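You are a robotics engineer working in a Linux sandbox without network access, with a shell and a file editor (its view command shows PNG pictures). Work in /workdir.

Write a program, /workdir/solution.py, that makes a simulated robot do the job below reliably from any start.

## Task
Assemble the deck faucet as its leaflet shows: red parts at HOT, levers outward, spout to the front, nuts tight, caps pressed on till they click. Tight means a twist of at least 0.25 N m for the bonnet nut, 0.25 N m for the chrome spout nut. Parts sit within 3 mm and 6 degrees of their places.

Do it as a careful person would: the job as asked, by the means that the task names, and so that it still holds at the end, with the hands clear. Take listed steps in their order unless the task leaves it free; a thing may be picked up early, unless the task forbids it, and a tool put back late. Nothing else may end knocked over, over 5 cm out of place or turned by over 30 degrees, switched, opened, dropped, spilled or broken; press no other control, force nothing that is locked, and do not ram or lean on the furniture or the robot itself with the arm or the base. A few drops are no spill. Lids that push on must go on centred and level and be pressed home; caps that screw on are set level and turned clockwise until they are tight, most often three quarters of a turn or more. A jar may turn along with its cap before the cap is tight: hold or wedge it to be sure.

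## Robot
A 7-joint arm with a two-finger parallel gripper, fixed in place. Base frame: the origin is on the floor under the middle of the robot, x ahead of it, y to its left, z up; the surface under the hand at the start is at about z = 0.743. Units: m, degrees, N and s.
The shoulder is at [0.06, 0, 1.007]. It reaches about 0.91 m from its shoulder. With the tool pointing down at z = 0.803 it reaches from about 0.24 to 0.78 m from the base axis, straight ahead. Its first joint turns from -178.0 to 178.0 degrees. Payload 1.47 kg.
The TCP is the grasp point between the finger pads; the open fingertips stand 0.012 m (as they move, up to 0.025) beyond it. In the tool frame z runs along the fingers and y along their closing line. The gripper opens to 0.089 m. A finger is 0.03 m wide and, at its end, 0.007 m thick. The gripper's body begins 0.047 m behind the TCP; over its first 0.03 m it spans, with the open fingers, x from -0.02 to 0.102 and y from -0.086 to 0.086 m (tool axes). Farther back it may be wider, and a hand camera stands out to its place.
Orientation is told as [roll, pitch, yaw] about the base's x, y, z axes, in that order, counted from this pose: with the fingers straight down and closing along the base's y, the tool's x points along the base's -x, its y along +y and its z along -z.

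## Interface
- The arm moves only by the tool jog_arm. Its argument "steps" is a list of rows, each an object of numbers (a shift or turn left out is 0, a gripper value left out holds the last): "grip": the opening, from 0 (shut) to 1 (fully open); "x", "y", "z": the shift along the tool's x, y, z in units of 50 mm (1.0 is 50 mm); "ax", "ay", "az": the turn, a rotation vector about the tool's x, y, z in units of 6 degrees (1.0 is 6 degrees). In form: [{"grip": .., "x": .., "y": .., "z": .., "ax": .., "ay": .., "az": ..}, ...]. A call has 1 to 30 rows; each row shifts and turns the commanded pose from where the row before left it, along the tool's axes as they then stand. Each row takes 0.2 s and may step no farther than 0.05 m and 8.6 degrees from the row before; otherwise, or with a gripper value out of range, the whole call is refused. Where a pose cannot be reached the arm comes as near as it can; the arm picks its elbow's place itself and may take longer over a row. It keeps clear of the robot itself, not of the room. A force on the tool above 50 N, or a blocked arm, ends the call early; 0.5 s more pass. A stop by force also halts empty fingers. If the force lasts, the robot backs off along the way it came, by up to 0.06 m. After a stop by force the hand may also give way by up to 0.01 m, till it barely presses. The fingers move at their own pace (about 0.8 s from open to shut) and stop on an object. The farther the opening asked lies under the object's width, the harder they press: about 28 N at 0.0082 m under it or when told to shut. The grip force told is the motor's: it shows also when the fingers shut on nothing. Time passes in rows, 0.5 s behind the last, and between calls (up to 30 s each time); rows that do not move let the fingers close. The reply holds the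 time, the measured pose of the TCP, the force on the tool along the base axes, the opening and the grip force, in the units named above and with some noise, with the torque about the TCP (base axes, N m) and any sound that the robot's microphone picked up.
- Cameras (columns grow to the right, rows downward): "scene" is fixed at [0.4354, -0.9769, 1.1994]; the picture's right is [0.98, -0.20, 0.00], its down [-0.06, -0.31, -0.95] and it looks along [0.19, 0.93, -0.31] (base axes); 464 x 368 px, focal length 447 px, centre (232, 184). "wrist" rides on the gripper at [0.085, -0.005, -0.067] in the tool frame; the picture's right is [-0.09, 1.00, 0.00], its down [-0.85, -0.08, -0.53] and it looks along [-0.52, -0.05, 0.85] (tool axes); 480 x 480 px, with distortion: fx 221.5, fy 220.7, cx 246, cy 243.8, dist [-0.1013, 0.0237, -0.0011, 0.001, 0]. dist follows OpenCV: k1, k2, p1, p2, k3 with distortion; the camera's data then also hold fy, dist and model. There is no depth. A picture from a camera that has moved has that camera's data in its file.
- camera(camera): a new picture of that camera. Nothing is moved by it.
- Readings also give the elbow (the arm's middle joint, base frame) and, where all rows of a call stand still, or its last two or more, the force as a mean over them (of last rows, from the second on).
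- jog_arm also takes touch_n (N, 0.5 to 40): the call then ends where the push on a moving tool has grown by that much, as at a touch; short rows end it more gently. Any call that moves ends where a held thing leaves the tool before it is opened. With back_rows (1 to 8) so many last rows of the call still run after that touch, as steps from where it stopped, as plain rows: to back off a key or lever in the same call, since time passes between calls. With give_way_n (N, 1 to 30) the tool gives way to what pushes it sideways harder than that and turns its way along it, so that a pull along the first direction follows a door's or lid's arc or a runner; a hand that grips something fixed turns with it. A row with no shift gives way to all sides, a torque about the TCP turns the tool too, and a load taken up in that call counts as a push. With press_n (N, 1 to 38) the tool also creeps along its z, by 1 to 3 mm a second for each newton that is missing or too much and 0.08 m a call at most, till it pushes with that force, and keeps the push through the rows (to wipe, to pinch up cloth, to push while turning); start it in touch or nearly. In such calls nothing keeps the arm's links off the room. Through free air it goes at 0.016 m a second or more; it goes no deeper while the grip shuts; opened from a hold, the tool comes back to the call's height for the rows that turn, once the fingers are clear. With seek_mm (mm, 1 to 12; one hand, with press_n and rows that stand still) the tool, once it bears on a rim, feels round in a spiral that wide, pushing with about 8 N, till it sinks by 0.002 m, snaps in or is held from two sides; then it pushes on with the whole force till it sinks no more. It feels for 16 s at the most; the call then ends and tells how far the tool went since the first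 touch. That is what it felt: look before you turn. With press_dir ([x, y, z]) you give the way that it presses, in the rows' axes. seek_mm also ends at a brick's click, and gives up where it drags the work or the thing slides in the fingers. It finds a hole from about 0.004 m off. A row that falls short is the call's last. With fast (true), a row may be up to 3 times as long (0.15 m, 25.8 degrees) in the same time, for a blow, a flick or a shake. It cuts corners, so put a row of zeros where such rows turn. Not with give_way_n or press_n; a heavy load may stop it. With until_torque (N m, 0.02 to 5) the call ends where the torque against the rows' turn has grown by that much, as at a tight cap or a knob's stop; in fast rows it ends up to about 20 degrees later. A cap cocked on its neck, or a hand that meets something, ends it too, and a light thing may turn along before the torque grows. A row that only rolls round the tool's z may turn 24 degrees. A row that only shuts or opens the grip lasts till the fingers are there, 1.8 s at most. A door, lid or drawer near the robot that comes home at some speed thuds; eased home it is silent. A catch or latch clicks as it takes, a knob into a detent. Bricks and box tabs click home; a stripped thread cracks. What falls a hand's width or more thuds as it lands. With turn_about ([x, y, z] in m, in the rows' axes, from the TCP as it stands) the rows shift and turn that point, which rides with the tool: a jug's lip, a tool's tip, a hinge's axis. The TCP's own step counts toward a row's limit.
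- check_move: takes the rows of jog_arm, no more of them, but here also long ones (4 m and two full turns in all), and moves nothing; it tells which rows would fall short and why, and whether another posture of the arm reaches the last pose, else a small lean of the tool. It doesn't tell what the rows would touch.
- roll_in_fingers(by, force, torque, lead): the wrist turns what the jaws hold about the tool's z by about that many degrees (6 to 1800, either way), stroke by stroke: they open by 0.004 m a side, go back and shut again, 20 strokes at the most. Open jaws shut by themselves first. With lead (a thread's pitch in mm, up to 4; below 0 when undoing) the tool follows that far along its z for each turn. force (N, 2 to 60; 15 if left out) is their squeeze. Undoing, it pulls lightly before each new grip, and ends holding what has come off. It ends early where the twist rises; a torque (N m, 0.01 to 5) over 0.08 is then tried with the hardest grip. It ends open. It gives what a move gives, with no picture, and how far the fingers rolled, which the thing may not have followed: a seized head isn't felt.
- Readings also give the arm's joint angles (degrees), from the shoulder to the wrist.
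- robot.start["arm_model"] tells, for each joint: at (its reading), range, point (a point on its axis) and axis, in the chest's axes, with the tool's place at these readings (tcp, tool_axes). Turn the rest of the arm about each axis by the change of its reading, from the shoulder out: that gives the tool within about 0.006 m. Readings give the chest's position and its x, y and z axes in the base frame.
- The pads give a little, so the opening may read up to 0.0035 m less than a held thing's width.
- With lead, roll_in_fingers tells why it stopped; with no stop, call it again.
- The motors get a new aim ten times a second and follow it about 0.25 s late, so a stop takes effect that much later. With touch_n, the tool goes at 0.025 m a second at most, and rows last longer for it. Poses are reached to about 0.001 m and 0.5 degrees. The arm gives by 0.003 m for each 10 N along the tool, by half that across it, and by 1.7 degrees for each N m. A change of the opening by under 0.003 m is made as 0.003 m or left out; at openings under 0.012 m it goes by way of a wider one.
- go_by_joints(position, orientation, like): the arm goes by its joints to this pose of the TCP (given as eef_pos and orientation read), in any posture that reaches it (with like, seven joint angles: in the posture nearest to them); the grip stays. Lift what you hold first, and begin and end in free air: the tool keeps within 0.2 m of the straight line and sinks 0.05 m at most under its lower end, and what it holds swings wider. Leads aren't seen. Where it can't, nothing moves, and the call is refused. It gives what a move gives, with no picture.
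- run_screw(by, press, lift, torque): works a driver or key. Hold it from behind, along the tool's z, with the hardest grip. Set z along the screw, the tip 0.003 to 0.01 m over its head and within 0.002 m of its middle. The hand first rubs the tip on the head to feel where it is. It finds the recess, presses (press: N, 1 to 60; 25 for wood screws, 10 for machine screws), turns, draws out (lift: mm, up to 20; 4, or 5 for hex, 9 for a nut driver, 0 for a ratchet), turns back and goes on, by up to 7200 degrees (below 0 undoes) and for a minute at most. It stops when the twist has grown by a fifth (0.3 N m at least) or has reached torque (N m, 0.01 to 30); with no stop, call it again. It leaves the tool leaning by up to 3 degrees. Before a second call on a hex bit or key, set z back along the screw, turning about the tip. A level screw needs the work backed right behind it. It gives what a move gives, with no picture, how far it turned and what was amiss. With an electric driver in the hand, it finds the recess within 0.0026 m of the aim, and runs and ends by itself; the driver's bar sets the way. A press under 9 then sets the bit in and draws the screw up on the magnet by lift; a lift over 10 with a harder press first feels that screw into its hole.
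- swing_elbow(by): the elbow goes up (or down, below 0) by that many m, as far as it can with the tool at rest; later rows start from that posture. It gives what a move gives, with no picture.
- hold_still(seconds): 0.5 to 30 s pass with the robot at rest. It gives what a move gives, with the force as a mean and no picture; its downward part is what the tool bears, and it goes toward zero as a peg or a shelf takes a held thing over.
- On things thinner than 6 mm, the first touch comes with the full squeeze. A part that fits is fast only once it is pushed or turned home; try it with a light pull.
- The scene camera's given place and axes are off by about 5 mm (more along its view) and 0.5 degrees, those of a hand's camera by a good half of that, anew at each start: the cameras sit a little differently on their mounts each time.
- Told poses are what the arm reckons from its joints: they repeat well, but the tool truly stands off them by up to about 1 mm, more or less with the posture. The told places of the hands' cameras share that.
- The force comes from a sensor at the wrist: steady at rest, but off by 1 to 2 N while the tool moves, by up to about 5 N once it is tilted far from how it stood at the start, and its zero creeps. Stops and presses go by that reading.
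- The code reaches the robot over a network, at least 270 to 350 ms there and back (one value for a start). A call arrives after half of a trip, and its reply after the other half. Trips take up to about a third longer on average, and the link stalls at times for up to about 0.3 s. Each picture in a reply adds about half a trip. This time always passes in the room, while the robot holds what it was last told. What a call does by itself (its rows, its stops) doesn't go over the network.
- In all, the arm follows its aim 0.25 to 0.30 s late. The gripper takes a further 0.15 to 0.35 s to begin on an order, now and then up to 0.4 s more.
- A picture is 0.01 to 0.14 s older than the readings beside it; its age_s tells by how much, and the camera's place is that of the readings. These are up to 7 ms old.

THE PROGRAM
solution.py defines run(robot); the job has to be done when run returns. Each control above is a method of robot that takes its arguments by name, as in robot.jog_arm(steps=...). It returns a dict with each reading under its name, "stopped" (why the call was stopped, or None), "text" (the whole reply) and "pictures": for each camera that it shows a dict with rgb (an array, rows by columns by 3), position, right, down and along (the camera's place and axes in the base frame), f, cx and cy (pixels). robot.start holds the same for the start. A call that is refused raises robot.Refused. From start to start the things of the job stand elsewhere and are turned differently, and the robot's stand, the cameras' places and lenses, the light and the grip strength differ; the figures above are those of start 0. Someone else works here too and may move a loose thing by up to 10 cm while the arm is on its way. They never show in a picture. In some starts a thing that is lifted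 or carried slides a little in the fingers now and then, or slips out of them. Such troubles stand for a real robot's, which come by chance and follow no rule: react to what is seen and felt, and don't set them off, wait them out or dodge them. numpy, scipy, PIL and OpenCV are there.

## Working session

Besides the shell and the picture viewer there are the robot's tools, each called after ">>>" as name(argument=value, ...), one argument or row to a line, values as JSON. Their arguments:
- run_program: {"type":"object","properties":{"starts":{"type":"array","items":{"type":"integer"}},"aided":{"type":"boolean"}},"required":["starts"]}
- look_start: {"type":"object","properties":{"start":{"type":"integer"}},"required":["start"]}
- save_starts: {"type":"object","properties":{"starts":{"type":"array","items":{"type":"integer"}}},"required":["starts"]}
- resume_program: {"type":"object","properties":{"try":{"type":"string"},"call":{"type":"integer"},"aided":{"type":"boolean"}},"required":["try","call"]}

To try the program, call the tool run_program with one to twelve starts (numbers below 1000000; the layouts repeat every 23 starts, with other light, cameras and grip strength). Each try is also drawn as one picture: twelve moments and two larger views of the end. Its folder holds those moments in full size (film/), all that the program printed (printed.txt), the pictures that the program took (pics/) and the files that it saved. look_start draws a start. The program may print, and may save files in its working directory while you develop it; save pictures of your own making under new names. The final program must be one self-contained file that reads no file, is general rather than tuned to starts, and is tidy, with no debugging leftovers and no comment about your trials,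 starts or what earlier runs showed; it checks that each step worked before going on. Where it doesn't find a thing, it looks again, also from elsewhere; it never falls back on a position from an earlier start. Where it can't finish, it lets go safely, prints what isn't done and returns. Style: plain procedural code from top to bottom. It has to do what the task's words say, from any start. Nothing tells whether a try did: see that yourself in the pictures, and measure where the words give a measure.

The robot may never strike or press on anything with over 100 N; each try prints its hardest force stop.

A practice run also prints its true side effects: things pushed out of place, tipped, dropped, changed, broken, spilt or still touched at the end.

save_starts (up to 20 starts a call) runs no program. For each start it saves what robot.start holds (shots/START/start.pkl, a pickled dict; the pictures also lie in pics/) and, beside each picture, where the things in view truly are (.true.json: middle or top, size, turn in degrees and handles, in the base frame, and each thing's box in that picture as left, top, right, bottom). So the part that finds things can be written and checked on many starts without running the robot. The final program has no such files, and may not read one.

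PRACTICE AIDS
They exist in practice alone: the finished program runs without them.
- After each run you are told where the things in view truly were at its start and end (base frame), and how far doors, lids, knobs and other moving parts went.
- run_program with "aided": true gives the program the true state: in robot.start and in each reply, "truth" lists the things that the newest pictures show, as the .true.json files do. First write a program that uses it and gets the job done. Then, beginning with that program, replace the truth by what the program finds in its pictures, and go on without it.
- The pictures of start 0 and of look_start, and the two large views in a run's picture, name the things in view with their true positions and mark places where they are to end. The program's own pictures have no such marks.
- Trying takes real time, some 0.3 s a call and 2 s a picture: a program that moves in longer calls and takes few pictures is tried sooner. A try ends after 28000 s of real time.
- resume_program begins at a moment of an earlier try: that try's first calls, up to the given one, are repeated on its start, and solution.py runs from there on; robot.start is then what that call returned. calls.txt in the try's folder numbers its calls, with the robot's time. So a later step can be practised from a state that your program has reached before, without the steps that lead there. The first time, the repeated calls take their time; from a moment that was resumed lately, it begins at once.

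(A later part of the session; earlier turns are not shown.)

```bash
    for z in np.arange(lowest, max(lowest, world.table + 0.4) + 0.01, 0.02):
        over_start, over_goal = (within_reach(raised(pose, z - pose[2]), 0.004) for pose in (arm.pose, goal))
        across = leg(over_start, over_goal)
        room = clearances([over_start] + across, widest, solids, arm.held is not None).min()
        ways.append((room, [leg(arm.pose, over_start), across, leg(over_goal, goal)]))
        if room > 0.02:
            break
    up, across, down = ([row for pose in poses for row in rows_to(pose)]
                        for poses in max(ways, key=lambda way: way[0])[1])
    if opening is not None:
        across[0].update(grip_row(opening))
    if jog(up + [STILL] + across + [STILL] + down + [STILL]):
        raise Failed(f"a move was stopped: {arm.reply['stopped']}")
    if np.linalg.norm(arm.at - goal[:3]) > 0.02:
        raise Failed("the arm did not get where it was sent")


def straighten(pose):
    """Go to a pose by the joints, ending with the elbow up and the wrist untwisted."""
    angles = Rotation.from_matrix(tool_axes(pose) @ READING_ZERO).as_euler("xyz", degrees=True)
    posture = [float(azimuth(pose)), -10, 0, 90, 0, 80, 0]
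    note(arm.robot.go_by_joints(position=pose[:3].tolist(), orientation=angles.tolist(), like=posture))
    trust_reading()
    move(pose)
EOF
cat > src/c_cam.py <<'EOF'


# ---------------------------------------------------------------- the hand camera

def blur(image, sigma):
    return cv2.GaussianBlur(np.float32(image), (0, 0), sigma)


def sample(image, pixels):
    flat = pixels.reshape(-1, pixels.shape[-2], 2).astype(np.float32)
    return cv2.remap(image, flat, None, cv2.INTER_LINEAR).reshape(pixels.shape[:-1] + image.shape[2:])


def peaks(score, least, gap):
    found = np.argwhere((score > least) & (score >= cv2.dilate(score, np.ones((gap, gap)))))
    return sorted(map(tuple, found), key=lambda cell: -score[cell])


def eye(view):
    return view.place + view.axes @ world.mount[:3]


def project(view, points):
    axes = view.axes @ cv2.Rodrigues(world.mount[3:])[0]
    x, y, z = np.moveaxis((points - eye(view)) @ axes, -1, 0)
    z = np.maximum(z, 0.3 * np.hypot(x, y) + 1e-6)
    x, y = x / z, y / z
    k1, k2, p1, p2, k3 = view.lens
    r2 = x * x + y * y
    gain = 1 + r2 * (k1 + r2 * (k2 + r2 * k3)) + 2 * p1 * y + 2 * p2 * x
    return np.stack([x * gain + p2 * r2, y * gain + p1 * r2], -1) * view.focal + view.centre


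def mask_out(view, mask, corners):
    cv2.fillConvexPoly(mask, cv2.convexHull(project(view, corners).astype(np.int32)), 0)


def look():
    """A view: brightness, redness and yellowness, plain (colours) and as logarithms (tones)."""
    picture = arm.robot.camera(camera="wrist")["pictures"]["wrist"]
    rgb = blur(picture["rgb"], 0.7)
    mix = np.float32([[1 / 3, 1 / 3, 1 / 3], [1, -1, 0], [0.5, 0.5, -1]]).T
    view = SimpleNamespace(
        tones=np.log(rgb + 12) @ mix, colours=rgb @ mix / np.median(rgb[:len(rgb) // 2]),
        place=np.array(picture["position"]),
        axes=Rotation.from_matrix(np.c_[picture["right"], picture["down"], picture["along"]]).as_matrix(),
        focal=np.array([picture["f"], picture.get("fy", picture["f"])]),
        centre=np.array([picture["cx"], picture["cy"]]), lens=picture.get("dist", np.zeros(5)),
        free=np.zeros(rgb.shape[:2], np.float32))
    view.free[5:int(project(view, arm.at - 0.015 * arm.axes[:, 2])[1]), 5:-5] = 1
    finger = np.array([(x, y, z) for x in (-16, 16) for y, z in ((-1, 1), (9, 1), (-1, -60), (35, -60))]) * MM
    finger += [0, arm.opening / 2, fingertip(arm.opening)]
    for side in (-1, 1):
        mask_out(view, view.free, arm.at + finger * [1, side, 1] @ arm.axes.T)
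    return view


def look_from(pose, opening=None):
    travel(within_reach(pose, 0.008), opening)
    return look()


def wood_mask(view):
    tones = blur(view.tones, 1.5)
    level = cv2.medianBlur(np.uint8(tones[..., 0] * 40), 41) / 40
    wood = (np.linalg.norm(tones[..., 1:] - world.wood[1:], axis=-1) < 0.14) & (np.abs(tones[..., 0] - level) < 0.2)
    return np.float32(cv2.erode(np.uint8(wood * view.free), np.ones((9, 9))))


def grain_mismatch(numbers, views, grains, points, seen):
    world.mount, world.table = numbers[:6], numbers[6]
    values = np.array([sample(grain, project(view, points + world.table * UP)) for view, grain in zip(views, grains)])
    return (values - (values * seen).sum(0) / seen.sum(0))[seen]


def calibrate(views, centre):
    """Find how the camera sits and how high the table is: then its grain is the same in all views."""
    points = grid(np.r_[centre[:2], world.table], 0.3, 0.01)
    world.wood = np.median(np.concatenate([
        sample(view.tones, project(view, points))[sample(view.free, project(view, points)) > 0.9]
        for view in views]), axis=0)
    masks = [wood_mask(view) for view in views]
    numbers = np.r_[world.mount, world.table]
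    for sigma, step in ((4, 0.012), (2, 0.008), (1, 0.0056)):
        grains, seen = [], []
        points = grid(np.r_[centre[:2], world.table], 0.5, step)
        for view, mask in zip(views, masks):
            shade = (view.tones[..., 0] - 0.7 * view.tones[..., 2]) * mask
            fine, coarse = (blur(shade, width) / (blur(mask, width) + 1e-6) for width in (sigma, 3 * sigma))
            grains.append(fine - coarse)
            near = np.linalg.norm(points - view.place, axis=-1) < 0.65
            seen.append(near & (sample(blur(mask, sigma), project(view, points)) > 0.9))
        shared = np.sum(seen, axis=0) > 2
        if shared.sum() < 300:
            raise Failed("too little of the table is in view")
        data = views, grains, points[shared] * [1, 1, 0], np.array(seen)[:, shared]
        nudges = 0.7 * MM * sigma * np.array([1, 1, 1, 2, 2, 2, 1])
        for _ in range(7):
            slopes = np.array([grain_mismatch(numbers + nudge, *data) - grain_mismatch(numbers - nudge, *data)
                               for nudge in np.diag(nudges)]) / 2
            misses = grain_mismatch(numbers, *data)
            heft = slopes / (1 + (misses / (3 * np.median(np.abs(misses)))) ** 2)
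            numbers = numbers - 1.5 * nudges * np.linalg.solve(heft @ slopes.T, heft @ misses)
EOF
cat > src/d_edge.py <<'EOF'


# ---------------------------------------------------------------- fitting outlines to pictures
# An outline is an array of edge points, each with its place and its direction.

def circle(radius, z, y=0.0):
    angles = np.arange(0, 360, 5.0 if radius > 9 else 10.0)
    return np.stack([radius * heading(angles) + [0, y, z], heading(angles + 90)], 1)


def line(start, end):
    span = np.subtract(end, start)
    length = np.linalg.norm(span)
    return np.array([[start + span * t, span / length] for t in np.linspace(0.15, 0.85, 6 + int(length / 4))])


def polygon(corners):
    return np.concatenate([line(corners[k - 1], corners[k]) for k in range(len(corners))])


def rectangle(half_x, half_y, z, y=0.0):
    return polygon([(half_x * i, y + half_y * j, z) for i, j in ((1, 1), (-1, 1), (-1, -1), (1, -1))])


def nearest_edges(view, outline, placing, window):
    """For each point: its pixel, its normal, the way to the best edge near by and that edge's weight."""
    pixels = project(view, placed(outline[:, 0], placing))
    along = project(view, placed(outline[:, 0] + 0.1 * outline[:, 1], placing)) - pixels
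    normals = along[:, ::-1] * [1, -1] / (np.linalg.norm(along, axis=1, keepdims=True) + 1e-12)
    ways = np.arange(-12, 12.1, 0.5)
    profile = sample(view.colours, pixels[:, None] + ways[:, None] * normals[:, None])
    slope = np.linalg.norm(profile[:, 4:] - profile[:, :-4], axis=-1)
    left, mid, right, ways = slope[:, :-2], slope[:, 1:-1], slope[:, 2:], ways[3:-3]
    merit = np.sqrt(mid) * (mid >= left) * (mid > right) * np.exp(-0.5 * (ways / window) ** 2)
    best = np.arange(len(pixels)), merit.argmax(1)
    bend = np.maximum(2 * mid - left - right, 1e-6)
    way = ways[best[1]] + np.clip(0.25 * (right - left) / bend, -0.25, 0.25)[best]
    return pixels, normals, way, np.tanh(mid[best] / 0.1) ** 2


def fit_outline(views, outlines, placing, freedoms, windows=(3, 2, 1.5, 1, 1)):
    """Move the placing along its freedoms till the outlines, one for each view, lie on edges.

    Gives the placing and the share of the points that then lie on an edge.
    """
    change = np.zeros(len(freedoms))
    for window in windows:
        now = placing + change @ freedoms
        slopes, ways, weights = [], [], []
        for view, outline in zip(views, outlines):
            pixels, normals, way, weight = nearest_edges(view, outline, now, window)
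            free = sample(view.free, pixels) > 0.99
            moved = [project(view, placed(outline[:, 0], now + 0.01 * freedom)) for freedom in freedoms]
            slopes.append(100 * ((moved - pixels) * normals).sum(-1).T[free])
            ways.append(way[free])
            weights.append(weight[free])
        slopes, ways, weights = map(np.concatenate, (slopes, ways, weights))
        step = np.zeros(len(freedoms))
        for _ in range(6):
            heft = slopes.T * weights / (1 + ((ways - slopes @ step) / (0.6 * window)) ** 2)
            step = np.linalg.solve(heft @ slopes + np.eye(len(step)), heft @ ways - change)
        change += step
    on_edge = weights * np.exp(-0.5 * ((ways - slopes @ step) / 0.8) ** 2)
    return placing + change @ freedoms, on_edge.sum() / (len(on_edge) + 10)
EOF
cat > src/e_scene.py <<'EOF'


# ---------------------------------------------------------------- the faucet and the leaflet

def top_view(views, points):
    """The tones at the points, mostly from the views that look straight down on them."""
    total, weights = 0, 1e-9
    for view in views:
        pixels, ray = project(view, points), view.place - points
        weight = (sample(view.free, pixels) > 0.99) * (ray[..., 2] / np.linalg.norm(ray, axis=-1)) ** 6
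        total, weights = total + sample(view.tones, pixels) * weight[..., None], weights + weight[..., None]
    return np.float32(total / weights)


def spot_faucet(views):
    """Look for a red and a blue label on a grey plate between two brass sockets."""
    points = grid(polar(0, 0.25, world.table + DECK_HEIGHT + 0.018), 0.8, 0.003)
    tones = blur(top_view(views, points), 1)
    label = np.array([(x, y, 0) for x in (-7, 0, 7) for y in (41, 47, 57, 63)])
    socket = 11 * heading(np.arange(0, 360, 30.0)) + [0, SITES["HOT"], 0]
    plate = np.array([(x, y, 0) for x in (-19, 19) for y in (25, 40, 55, 70)]
                     + [(x, y, 0) for x in (-6, 6) for y in (27, 77)])
    placings = np.array([(0, 0, 0, yaw, 0, size) for yaw in range(-180, 180, 3) for size in np.arange(0.85, 1.2, 0.05)])
    patterns = np.array([placed([label, -label, socket, -socket, plate, -plate], placing) for placing in placings])
    to_blue = patterns[:, 1].mean(1)
    best, found = 0.07, None
    for cell in peaks(blur(-tones[..., 2], 2), 0.04, 3)[:200]:
        seen = sample(tones, ((patterns - to_blue[:, None, None])[..., :2] / 0.003 + cell)[..., ::-1])
        means = seen.mean(2)
        signs = np.c_[means[:, 0, 1], -means[:, 1, 2], means[:, 2, 2], means[:, 3, 2]]
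        scores = (signs.min(1) + signs.mean(1)) / 2 - np.linalg.norm(seen[:, 4:, :, 1:], axis=-1).mean((1, 2))
        k = scores.argmax()
        if scores[k] > best:
            best, found = scores[k], np.r_[(points[cell] - to_blue[k])[:2], world.table + DECK_HEIGHT, placings[k, 3:]]
    return found


def fit_faucet(views, placing):
    freedoms = np.diag([0.005, 0.005, 0.003, 3, 0, 0.05])
    labels = [rectangle(10, 17, LABEL_TOP, y) for y in (-51.7, 51.7)]
    rims = [circle(radius, SOCKET_TOP, SITES[site]) for radius in (10.65, 15) for site in ("HOT", "COLD")]
    placing, _ = fit_outline(views, [np.concatenate(labels)] * len(views), placing, freedoms, (4, 3, 2, 1))
    outline = np.concatenate(labels + rims + [circle(7.6, POST_TOP)])
    return fit_outline(views, [outline] * len(views), placing, freedoms, (1.5, 1, 1))


def find_leaflet(views):
    """It stands behind the faucet: grey inside its rim, with wood outside."""
    pairs = [((4, y, 7), (-14, y, 0)) for y in np.linspace(-190, 190, 9)]
    pairs += [((0.53 * z, side * 207, z), (0.53 * z, side * 227, z)) for side in (-1, 1) for z in range(10, 160, 20)]
    placings = np.array([np.r_[(world.faucet[:3] + [x, y, 0] @ frame(world.faucet[3]))[:2], world.table,
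                               world.faucet[3] + turn, 0, size]
                         for x in np.arange(0.09, 0.22, 0.01) for y in np.arange(-0.3, 0.3, 0.01)
                         for turn in (-5, -2.5, 0, 2.5, 5) for size in (0.93, 1, 1.07)])
    points = np.array([placed(pairs, placing) for placing in placings]).reshape(len(placings), -1, 3)
    scores = 0
    for view in views:
        pixels = project(view, points)
        woody = np.clip(sample(view.tones, pixels)[..., 2] - world.wood[2], -0.16, -0.04)
        free = sample(view.free, pixels) > 0.99
        scores = scores + ((woody[:, 1::2] - woody[:, ::2]) * (free[:, 1::2] & free[:, ::2])).sum(1)
    rim = polygon([(0, -217, 0), (0, 217, 0), (143, 217, 274), (143, -217, 274)])
    freedoms = np.diag([0.01, 0.01, 0, 3, 0, 0.04])
    return fit_outline(views, [rim] * len(views), placings[scores.argmax()], freedoms, (5, 4, 3, 2, 1))[0]


def survey():
    """Look over the table from high up till the faucet is found and all round it has been seen."""
    high = world.table + 0.36
    straighten(make_pose(polar(45, 0.45, high), 45))
    views, faucet = {}, None
    for angles in ((45, 22.5, 0, -22.5, -45), (-67.5, -34, -11, 11, 34, 67.5), (90, -90)):
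        views.update({angle: look_from(make_pose(polar(angle, 0.58, high), angle, 12)) for angle in angles})
        faucet = spot_faucet(list(views.values()))
        if faucet is not None:
            break
    else:
        raise Failed("the faucet was not found")
    middle = azimuth(faucet)
    for angle in np.arange(135, -136, -22.5):
        if abs(angle - middle) < 52 and angle not in views:
            views[angle] = look_from(make_pose(polar(angle, 0.58, high), angle, 12))
    views = list(views.values())
    for aside, yaw, lean in ((-15, -90, 25), (-15, -120, 0), (0, 0, -5), (15, 120, 0), (15, 90, 25)):
        views.append(look_from(make_pose(polar(middle + aside, 0.48, high), middle + aside + yaw, lean)))
    calibrate(views, polar(middle, 0.55, 0))
    faucet[2] = world.table + DECK_HEIGHT
    world.faucet, quality = fit_faucet(views, faucet)
    if quality < 0.3:
        raise Failed("the faucet was not seen clearly")
    leaflet = find_leaflet(views)
    world.fixed = [(np.r_[world.faucet[:5], 1], (-46, 46, -151, 151, 0, -60, 0)),
                   (world.faucet, (0, 0, -101, 101, 28, 0, 17)), (world.faucet, (0, 0, 0, 0, 11, 0, POST_TOP)),
                   (leaflet + [0, 0, 0, 0, -27.5, 0], (0, 8, -222, 222, 0, 0, 320)),
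                   (leaflet, (100, 205, -222, 222, 0, 0, 180))]
    world.fixed += [(world.faucet, (0, 0, y, y, 15, 0, SOCKET_TOP)) for y in (SITES["HOT"], SITES["COLD"])]
    return views


def camera_pose_over(point, yaw, lean=0.0):
    """The pose that puts the camera at this point."""
    return make_pose(point - tool_axes([0, 0, 0, yaw, lean]) @ arm.camera, yaw, lean)


def measure_faucet():
    views = [look_from(camera_pose_over(placed((0, y, POST_TOP + 130), world.faucet), azimuth(world.faucet)))
             for y in (SITES["HOT"], 0, SITES["COLD"])]
    world.faucet, quality = fit_faucet(views, world.faucet)
    if quality < 0.3:
        raise Failed("the faucet was not seen clearly from near")
    return views
EOF
cat > src/g_work.py <<'EOF'


# ---------------------------------------------------------------- taking and setting down

def opening_for(part):
    return sized(part.width) + (0.02 if part.kind in ("spout", "cartridge") else 0.012)


def grasp_pose(part, yaw, lean):
    """Upright, the pads are centred on the part; leaning, it is their lower corners that take it."""
    point = placed((SPOUT_GRIP * (part.kind == "spout"), 0, part.grip_height), part.placing)
    corner = np.array([-0.015 * np.sign(lean), 0, fingertip(sized(part.width))])
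    short = np.sign(lean) * np.interp(abs(lean), (0, 20, 45), (0.015, 0.005, 0))
    return make_pose(point - short * heading(yaw) - tool_axes([0, 0, 0, yaw, lean]) @ corner, yaw, lean)


def grasp_yaws(part, lean):
    """The yaws at which the jaws fit the part, each with what it costs."""
    own = part.placing[3]
    if part.kind == "cartridge":
        return [(own + turn, 0) for turn in (0, 90, 180, 270)]
    if part.kind == "spout":
        return [(own + turn, 0) for turn in (0, 180)
                if abs(wrap(world.faucet[3] + 180 + turn - azimuth(world.faucet))) < 150]
    if part.kind == "lever":
        return [(own + turn + skew, abs(skew) / 20) for turn in (0, 180) for skew in (0, -10, 10, -20, 20)]
    return [(azimuth(part.placing) + turn, 0) for turn in range(-150, 151, 15 if lean else 10)]


def plan_grasp(part, leans, solids):
    """The cheapest grasp that is in reach and clear all the way down, as yaw and lean; or None."""
    best, found = np.inf, None
    for lean in leans:
        for yaw, cost in grasp_yaws(part, lean):
            pose = grasp_pose(part, yaw, lean)
            spare = min(spare_reach(pose), spare_reach(raised(pose, 0.04)))
            twist = abs(pose[3] - azimuth(pose))
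            cost += twist / 90 + abs(lean) / 15 + max(0, 0.018 - spare) / 0.004
            if twist > 160 or spare < (0.005 if lean else 0.01) or cost > best:
                continue
            way_down = [within_reach(raised(pose, z), 0.004) for z in (0, 0.015, 0.03, 0.06, 0.09, 0.12, 0.16)]
            room = clearances(way_down, opening_for(part), solids).min()
            cost += max(0, 0.012 - room) / 0.003
            if room > 0.002 and cost < best:
                best, found = cost, (yaw, lean)
    return found


def any_grasp(part):
    solids = solids_but(part)
    grasp = plan_grasp(part, [0], solids) or plan_grasp(part, [*range(10, 66, 5), -10, -20], solids)
    if grasp is None:
        raise Failed(f"the hand cannot get at the {part.name}")
    return grasp


def look_down_on(part):
    """A view from straight above, and from as low as there is room."""
    yaw, lean = any_grasp(part)
    for height in np.arange(0.14, 0.42, 0.02):
        pose = camera_pose_over(placed((0, 0, part.height / 2), part.placing) + height * UP, yaw, min(lean, 30))
        pose = within_reach(pose)
        if pose[2] > world.table + 0.07 and clearances([pose], opening_for(part), solids_but())[0] > 0.012:
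            break
    return look_from(pose, opening_for(part))


def take(part):
    for _ in range(4):
        above = locate(part)
        yaw, lean = any_grasp(part)
        rise = sized(max(block[6] for block in blocks_of(part)) - part.grip_height) + 0.012
        travel(raised(grasp_pose(part, yaw, lean), rise), opening_for(part))
        if confirm(part, above):
            break
    else:
        raise Failed(f"the {part.name} was not seen clearly")
    pose = grasp_pose(part, yaw, lean)
    move(raised(pose, rise - 0.008))
    if feel_towards(pose, 3 * MM) and arm.at[2] > pose[2] + 2.5 * MM:
        raise Failed(f"the fingers met something over the {part.name}")
    settle(raised(pose, max(0, arm.pose[2] - pose[2])))
    set_grip(0)
    if not -3.5 * MM < arm.opening - sized(part.width) < 2.5 * MM:
        set_grip(opening_for(part))
        raise Failed(f"the fingers did not close on the {part.name}")
    arm.held = part
    arm.hold = np.r_[frame(yaw) @ (part.placing[:3] - arm.at) * [1, 0, 1], wrap(part.placing[3] - yaw), part.placing[4:]]
    if part.kind in ("cartridge", "spout"):
        arm.hold[3] = 90 * round(arm.hold[3] / 90)
    arm.hold_seen = see_hold()
    move(raised(pose, rise))
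    return lean


def let_go(rise):
    part, arm.held = arm.held, None
    part.placing = held_placing(np.r_[arm.at, arm.pose[3:]])
    set_grip(opening_for(part))
    move(raised(arm.pose, rise))


def set_aside(solids):
    """Put the held part on a free patch of the table where it can be taken upright."""
    part, lean = arm.held, arm.pose[4]
    spots = [polar(azimuth(arm.pose) + turn, distance, world.table)
             for turn in range(-60, 61, 4) for distance in np.arange(0.4, 0.67, 0.02)]
    room = np.minimum(distances(np.array(spots) + 0.01 * UP, [(placing, (*block[:5], -300, block[6]))
                                                              for placing, block in solids]), bare_around(spots))
    costs = apart(np.array(spots), arm.pose) + 6 * (0.1 - room).clip(0)
    for k in np.argsort(costs):
        pose = holding_pose(spots[k], arm.pose[3] + azimuth(spots[k]) - azimuth(arm.pose), lean)
        way_down = [raised(pose, z) for z in (0, 0.04, 0.08, 0.12)]
        if room[k] > 0.045 and clearances(way_down, opening_for(part), solids, True).min() > 0.012:
            break
    else:
        raise Failed(f"there is no free place for the {part.name}")
    travel(raised(pose, 0.012))
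    feel_towards(raised(pose, -0.006), 1.5 * MM)
    let_go(sized(part.height) + 0.01)
    part.placing[2] = world.table


def bring_within_reach():
    """While the faucet is still bare, fetch the parts that an upright hand could not take later."""
    finished = []
    for name, site, foot in STEPS:
        part = new_part(name, seat_of(name, site, foot))
        finished += [(part.placing, block) for block in blocks_of(part)]
    for part in sorted(world.parts, key=lambda part: apart(part.placing, arm.shoulder)):
        for _ in range(2):
            if part.kind == "spout" or plan_grasp(part, [0], solids_but(part) + finished):
                break
            try:
                take(part)
                set_aside(solids_but(part) + finished)
            except Failed as trouble:
                recover(trouble)
            untwist()


def untwist():
    joints = arm.reply["joint angles"]
    if max(abs(joints[2]), abs(joints[4])) > 35:
        rest = make_pose(polar(azimuth(arm.pose), 0.5, world.table + 0.36), azimuth(arm.pose))
        travel(rest)
        straighten(rest)


def recover(trouble):
    print(f"Trying again: {trouble}.")
    if arm.held and arm.opening < sized(arm.held.width) - 5 * MM:
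        arm.held.placing[:3] = np.r_[arm.at[:2], world.table]
        arm.held = None
    clear = max(arm.pose[2], world.faucet[2] + sized(POST_TOP) + 0.07)
    jog([row for pose in leg(arm.pose, raised(arm.pose, clear - arm.pose[2])) for row in rows_to(pose, 0.01)])
    if arm.held:
        set_aside(solids_but(arm.held))


# ---------------------------------------------------------------- fitting the parts

def seat_of(name, site, foot):
    turn = {"lever": np.sign(SITES[site]) * 90, "spout": 180}.get(name, 0)
    return np.r_[placed((0, SITES[site], foot), world.faucet), world.faucet[3] + turn, 0, world.faucet[5]]


def solids_beside(seat):
    return [(placing, block) for placing, block in solids_but(arm.held)
            if block[1] or apart(placed((0, block[2], 0), placing), seat) > 0.01]


def fitting_yaws(part, seat):
    """The tool's yaws to try. A cartridge's lugs are hidden, in line with one pair of its stem's flats."""
    if part.kind in ("lever", "spout"):
        return [seat[3] - arm.hold[3]]
    if part.kind == "cartridge":
        turn = wrap(seat[3] - arm.pose[3], 90)
        yaws = [arm.pose[3] + turn, arm.pose[3] + turn - np.copysign(90, turn)]
        return [yaw + 180 * (abs(wrap(yaw - azimuth(seat))) > 160) for yaw in yaws]
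    return [azimuth(seat) + wrap(seat[3] - azimuth(seat), 180)]


def lower_onto(pose, beyond):
    """Lower the held part, feeling round where it catches. Gives how far it stays short."""
    feel_towards(raised(pose, -beyond))
    for _ in range(3):
        short = arm.at[2] - pose[2]
        if short < 2.5 * MM or (arm.held.kind == "cartridge" and short < sized(8)):
            break
        jog([STILL] * 3, press_n=7, seek_mm=3)
        if arm.at[2] - pose[2] > short - 1.5 * MM:
            break
    return arm.at[2] - pose[2]


def set_on(part, site, seat):
    top = {"seat": SOCKET_TOP, "cartridge": SOCKET_TOP}.get(part.kind, POST_TOP if site == "the post" else 73.6)
    top = world.faucet[2] + sized(top)
    # The fingers cannot follow a seat into its socket or a ring to the post's foot: these slide the last bit.
    depth = {"seat": sized(part.grip_height) - MM, "ring": 0.058}.get(part.kind, np.inf)
    foot = np.r_[seat[:2], max(seat[2], top - depth)]
    for yaw in fitting_yaws(part, seat):
        travel(holding_pose(np.r_[seat[:2], top + 0.012], yaw))
        check_hold()
        settle(holding_pose(np.r_[seat[:2], top + 0.003], yaw))
        if lower_onto(holding_pose(foot, yaw), 0 if foot[2] > seat[2] else 3 * MM) < 2.5 * MM:
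            return
        jog(rows_to(raised(arm.pose, top + 0.008 - held_placing(arm.pose)[2]), 0.008))
    raise Failed(f"the {part.name} did not go home at {site}")


def turn_nut(angle, pitch, row_angle, torque):
    """Turn clockwise, following the thread, up to a torque. Gives how far it went and if it was stopped."""
    count = int(np.ceil(abs(angle) / row_angle))
    first = arm.pose[3]
    rows_to(raised(arm.pose, -pitch * angle / 360) - [0, 0, 0, angle, 0])
    stopped = jog([{"az": float(angle / count / 6)}] * count + [STILL], until_torque=torque)
    return first - arm.pose[3], stopped


def screw_down(part, seat):
    pitch, length = (sized(value) for value in THREADS[part.kind])
    opening = sized(part.width) + 0.008
    top = np.r_[seat[:2], arm.at[2]]
    yaws = azimuth(seat) + np.arange(-160, 161, 10)
    clear = clearances([np.r_[top - length * UP, yaw, 0] for yaw in yaws], opening, solids_beside(seat)) > 0.006
    span = max(np.split(yaws, np.flatnonzero(~clear)), key=len)[1:]
    if len(span) < 6:
        raise Failed(f"there is no room to turn the {part.name}")
    turned = 0
    while turned < 2 * 360 * length / pitch:
        angle, stopped = turn_nut(arm.pose[3] - span[0], 0, 20, 0.15)
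        turned += angle
        if stopped:
            angle, stopped = turn_nut(min(40, arm.pose[3] - span[0] + 8), 0, 3, TIGHT)
            turned += angle
            if stopped:
                break
        arm.held = None
        set_grip(opening)
        turn_nut(arm.pose[3] - span[-1], 0, 23, 1.0)
        settle(np.r_[top - min(pitch * turned / 360, length) * UP, span[-1], 0])
        set_grip(0)
        arm.held = part
    else:
        raise Failed(f"the {part.name} does not get tight")
    print(part.name, 'turned', turned)


def press_home(part):
    """Press on the part's top with shut fingers till it clicks."""
    top = placed((0, 0, part.height), part.placing) + fingertip(0) * UP
    pose = make_pose(top, arm.pose[3])
    # Under load the arm gives outward; pressing a little inward keeps the push upright.
    way = -UP - 0.28 * heading(azimuth(pose))
    set_grip(0)
    for _ in range(3):
        settle(raised(pose, 0.004))
        feel_towards(raised(pose, -0.005), MM)
        options = {"press_dir": (way @ arm.aim_axes / np.linalg.norm(way)).tolist()}
        for force in (15, 27, 38):
            if "snap" not in arm.reply["text"]:
                jog([STILL] * 10, press_n=force, **options)
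        clicked = "snap" in arm.reply["text"]
        jog([STILL] * 8, press_n=1, **options)
        trust_reading()
        move(raised(pose, 0.015))
        if clicked:
            return
    raise Failed(f"the {part.name} did not click")


def fit(name, site, foot):
    seat = seat_of(name, site, foot)
    for _ in range(5):
        try:
            part = nearest_loose(name, seat)
            if take(part):
                set_aside(solids_but(part))
                untwist()
                continue
            set_on(part, site, seat)
            break
        except Failed as trouble:
            recover(trouble)
    else:
        raise Failed(f"the {name} could not be fitted at {site}")
    if part.kind in THREADS:
        screw_down(part, seat)
    let_go(sized(part.height - part.grip_height) + 0.012)
    part.placing, part.fitted = seat, True
    if part.kind in ("button", "cap"):
        press_home(part)
    check_fitted(part)


def run(robot):
    arm.robot, arm.held = robot, None
    note(robot.start)
    arm.aim, arm.aim_axes = arm.at, arm.axes
    arm.shoulder = np.add(robot.start["chest position"], robot.start["arm_model"]["point"][0])
    arm.camera = (robot.start["pictures"]["wrist"]["position"] - arm.at) @ arm.axes
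    world.mount, world.table, world.fixed, world.parts = np.zeros(6), 0.743, [], []
    done = 0
    try:
        find_parts(survey() + measure_faucet())
        bring_within_reach()
        for step in STEPS:
            fit(*step)
            done += 1
    except (Failed, robot.Refused) as trouble:
        print(f"Stopped: {trouble}. Not done:", ", ".join(f"{name} at {site}" for name, site, _ in STEPS[done:]))
    travel(make_pose(polar(azimuth(arm.pose), 0.5, world.table + 0.36), azimuth(arm.pose)))
EOF
cat > src/f_aided.py <<'EOF'


def truth_parts():
    out=[]
    for cam in ('wrist','scene'):
        for t in arm.robot.camera(camera=cam,quiet=True)['truth']:
            if t['name'] in KN and not any(apart(tplacing(t),p)<0.003 for n,p in out): out.append((KN[t['name']],tplacing(t)))
    return out
def find_parts(views):
    world.parts=[]
    for t in H.alltruth:
        if t['name'] in KN and not any(apart(tplacing(t),p.placing)<0.003 for p in world.parts): world.parts.append(new_part(KN[t['name']],tplacing(t)))
    pts=grid(np.r_[world.faucet[:2],world.table],0.8,0.004); t=top_view(views,pts)
    bare=np.linalg.norm(t[...,1:]-world.wood[1:],axis=-1)<0.13
    for p in world.parts: bare|=distances(pts,[(p.placing,b) for b in blocks_of(p)])<0.02
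    world.bare=cv2.distanceTransform(cv2.medianBlur(np.uint8(bare),3),cv2.DIST_L2,5)*0.004; world.bare_corner=pts[0,0]
def bare_around(spots): return sample(world.bare,((np.array(spots)-world.bare_corner)[:,1::-1]/0.004))
def nearest_loose(name,seat):
    L=[p for p in world.parts if p.name==name and not p.fitted]
    if not L:
        L=[new_part(name,tplacing(t)) for t in H.alltruth if KN.get(t['name'])==name][-1:]; world.parts+=L
    return min(L,key=lambda p:apart(p.placing,seat))
def true_now(part):
    T=[tplacing(t) for t in H.truth if KN.get(t['name'])==part.name and t['foot_top_z'][0]<world.table+0.03]
    T=[p for p in T if apart(p,part.placing)<0.005] or [p for n,p in truth_parts() if n==part.name and p[2]<world.table+0.03 and not any(o is not part and apart(o.placing,p)<0.005 for o in world.parts)]
    if not T: raise Failed('not in truth')
    return min(T,key=lambda p:apart(p,part.placing))
def locate(part):
    v=look_down_on(part); part.placing=true_now(part); return v
def confirm(part,above):
    look(); p=true_now(part); ok=apart(p,part.placing)<0.002; part.placing=p; return ok
def see_hold(): look()
def check_hold(): look()
def check_fitted(part): look()
EOF
cat > src/z_dev.py <<'EOF'


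import pickle,sys,time,traceback
np.set_printoptions(precision=4,suppress=True,linewidth=200)
KN={'rubber valve seat':'seat','red valve cartridge':'red cartridge','blue valve cartridge':'blue cartridge','bonnet nut':'bonnet nut','chrome valve cover':'cover','faucet lever':'lever','red index button':'red button','blue index button':'blue button','white bearing ring':'ring','swing spout':'spout','chrome spout nut':'spout nut','black dome cap':'cap'}
def tplacing(t):
    k=KN[t['name']]; c=np.r_[t['centre'][:2],t['centre'][2]-t['size'][2]/2]; y=t['yaw']
    if abs(c[2]-world.table)<0.0025: c[2]=world.table
    if k=='lever': c=c-sized(26.2)*heading(y)
    if k=='spout': y=y-90; c=c-sized(65.3)*heading(y)
    return np.r_[c,y,0,world.faucet[5]]
class H:
    shots=[]; calls=[]; alltruth=[]; truth=[]; n=0; part=None
    def __init__(s,r): s.r=r; s.start=r.start; s.Refused=r.Refused; H.log=open('log.txt','w')
    def __getattr__(s,name):
        def call(quiet=False,**kw):
            st=[]; f=sys._getframe(1); part=None
            while f and f.f_code.co_name not in ('run','_run'):
                st.append(f.f_code.co_name); part=f.f_locals.get('part',part) if f.f_code.co_name[0]!='<' else part; f=f.f_back
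            st='/'.join(n for n in st[::-1] if n not in ('jog','look') and n[0]!='<')
            r=getattr(s.r,name)(**kw); H.n+=1; H.truth=r.get('truth') or []
            pn=part and (part.name,part.placing.copy())
            if name=='camera':
                H.alltruth+=H.truth
                if not quiet:
                    H.shots.append(dict(n=H.n,tag=st,pic=r['pictures'][kw['camera']],p=arm.at,R=arm.axes,opening=arm.opening,pose=arm.pose.copy(),truth=H.truth,part=pn,hold=arm.hold.copy() if arm.held else None))
                    print(H.n,st,'picture',len(H.shots)-1,file=H.log,flush=True)
                return r
            ex=[l for l in r['text'].split('\n') if l.split(':')[0] not in ('clock','eef_pos','orientation','contact_force','torque','opening','grip_force','joint angles','elbow','chest position','chest axes',"joints allow a turn about the tool's z of",'mean force','stops so far')]
            ex=' | '.join(e.split('; the commanded')[0].replace('the force on the tool changed by as much as was asked','touch') for e in ex)
            T=[t for t in H.truth if part and KN.get(t['name'])==part.name]; t=T and min(T,key=lambda t:np.linalg.norm(np.subtract(t['centre'],r['eef_pos'])))
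            H.calls.append(dict(n=H.n,tag=st,name=name,kw={k:v for k,v in kw.items() if k!='steps'},r={k:v for k,v in r.items() if k not in('pictures','text')},ex=ex,part=pn,goal=getattr(arm,'pose',None)))
            print(H.n,r['clock'],st,pn and pn[0],r['eef_pos'],r['orientation'],'F',r['contact_force'],'Tz',r['torque'][2],'o',r['opening'],ex,('TRUE %s %s tilt %s'%(t['centre'],t['yaw'],t['tilt'])) if t else '',file=H.log,flush=True)
            return r
        return call
_run=run
def run(robot):
    try: _run(H(robot))
    finally: pickle.dump(dict(shots=H.shots,calls=H.calls,world={k:v for k,v in vars(world).items()},arm=dict(shoulder=arm.shoulder,camera=arm.camera)),open('shots.pkl','wb'))
EOF
rm src/b_move0.py; cat src/{a_head,b_move,c_cam,d_edge,e_scene,f_aided,g_work,z_dev}.py > solution.py
cat > tmp/a.py <<'EOF'
import sys; sys.path.insert(0,'dev')
from data import *
exec(open('solution.py').read())
class Fake:
    def camera(s,camera): return dict(pictures=dict(wrist=s.k['pic']))
arm.robot=Fake(); arm.shoulder=np.array([0.06,0,1.007]); arm.held=None
def view_of(k):
    arm.robot.k=k; arm.at=k['p']; arm.axes=k['R']; arm.opening=k['opening'] if 'opening' in k else k['r']['opening']; v=look(); v.rgb=k['pic']['rgb']; return v
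straighten=lambda p:0
for s in starts(16):
    S=shots(16,s); world.mount, world.table, world.fixed, world.parts = np.zeros(6), 0.743, [], []
    it=iter(S[3:13]+S[:3]); look_from=lambda p,o=None:view_of(next(it))
    t=time.time(); V=survey(); t1=time.time()-t
    H.alltruth=[t for k in S for t in k['truth']]; find_parts(V); out=[]
    for p in world.parts:
        try:
            y,l=any_grasp(p); P=grasp_pose(p,y,l); c=clearances([P],opening_for(p),solids_but(p))[0]
            if l or c<0.008: out.append('%s tw%d l%d c%d sp%d'%(p.name,P[3]-azimuth(P),l,c*1000,spare_reach(P)*1000))
        except Failed as e: out.append('FAIL '+p.name)
    print(s,round(t1,1),round(time.time()-t-t1,1),round(world.table,4),world.faucet[2:],out)
EOF
python3 tmp/a.py
```

```text
1 3.4 1.5 0.7398 [  0.7999 -15.0245   0.       0.9623] ['seat tw20 l0 c6 sp141', 'blue cartridge tw-47 l0 c2 sp32', 'lever tw23 l35 c73 sp29', 'FAIL bonnet nut', 'spout nut tw0 l15 c29 sp27', 'cap tw45 l25 c11 sp27']
2 2.8 1.3 0.7308 [   0.7914 -171.8336    0.        1.1152] ['seat tw0 l10 c22 sp40', 'FAIL lever', 'ring tw0 l30 c6 sp54', 'seat tw0 l0 c7 sp78', 'ring tw29 l10 c16 sp37', 'FAIL blue button', 'spout nut tw0 l10 c21 sp40']
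3 3.0 1.2 0.7379 [ 0.7987 -8.5129  0.      1.068 ] ['seat tw0 l15 c8 sp270', 'seat tw-70 l0 c5 sp117', 'cover tw30 l45 c15 sp24', 'lever tw13 l35 c58 sp19']
4 2.8 1.0 0.7355 [0.7956 1.0064 0.     0.9523] ['seat tw30 l0 c2 sp126', 'cover tw0 l20 c47 sp34', 'lever tw28 l20 c62 sp25', 'bonnet nut tw80 l0 c2 sp127', 'spout nut tw0 l10 c40 sp18']
5 3.1 2.2 0.7405 [ 0.8007 -7.4122  0.      1.0065] ['lever tw-27 l10 c12 sp31', 'FAIL seat', 'cover tw0 l15 c50 sp19', 'lever tw47 l65 c125 sp12', 'bonnet nut tw50 l0 c6 sp106', 'spout nut tw0 l10 c11 sp52', 'FAIL cap']
6 2.9 1.5 0.7341 [ 0.7941 12.7364  0.      1.0112] ['FAIL ring', 'cover tw0 l40 c12 sp28', 'lever tw15 l15 c55 sp28']
7 2.8 0.9 0.7364 [0.796  4.3999 0.     0.9926] ['red cartridge tw-37 l20 c2 sp133', 'seat tw10 l0 c6 sp22', 'cover tw0 l15 c33 sp31', 'spout nut tw0 l20 c79 sp18']
8 3.1 1.3 0.7375 [  0.7976 -10.5796   0.       0.9938] ['blue cartridge tw-7 l10 c13 sp39', 'cover tw0 l25 c28 sp31', 'ring tw10 l0 c5 sp148', 'bonnet nut tw-59 l10 c3 sp74', 'spout nut tw0 l30 c53 sp28']
9 3.2 1.0 0.7505 [  0.8104 -12.6582   0.       0.9829] ['lever tw-45 l20 c29 sp19', 'seat tw-70 l0 c2 sp93', 'cover tw0 l30 c28 sp16', 'spout nut tw0 l10 c26 sp46', 'cap tw0 l10 c41 sp45']
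10 3.1 0.9 0.7389 [0.7996 2.1996 0.     1.0663] ['cover tw80 l0 c7 sp143', 'lever tw-13 l0 c2 sp182', 'cover tw0 l15 c32 sp20', 'lever tw41 l45 c27 sp18', 'bonnet nut tw0 l10 c31 sp49', 'spout nut tw0 l15 c29 sp22']
11 3.0 0.8 0.7364 [ 0.7964 -2.8466  0.      1.0049] ['cover tw0 l35 c43 sp24', 'bonnet nut tw0 l10 c17 sp38', 'spout nut tw0 l10 c18 sp19']
12 3.6 1.7 0.7498 [  0.8105 -31.2956   0.       1.0584] ['red cartridge tw-56 l0 c7 sp48', 'lever tw-35 l10 c11 sp29', 'cover tw0 l35 c57 sp25', 'bonnet nut tw0 l10 c44 sp42', 'spout nut tw-15 l30 c13 sp28', 'FAIL cap']
```

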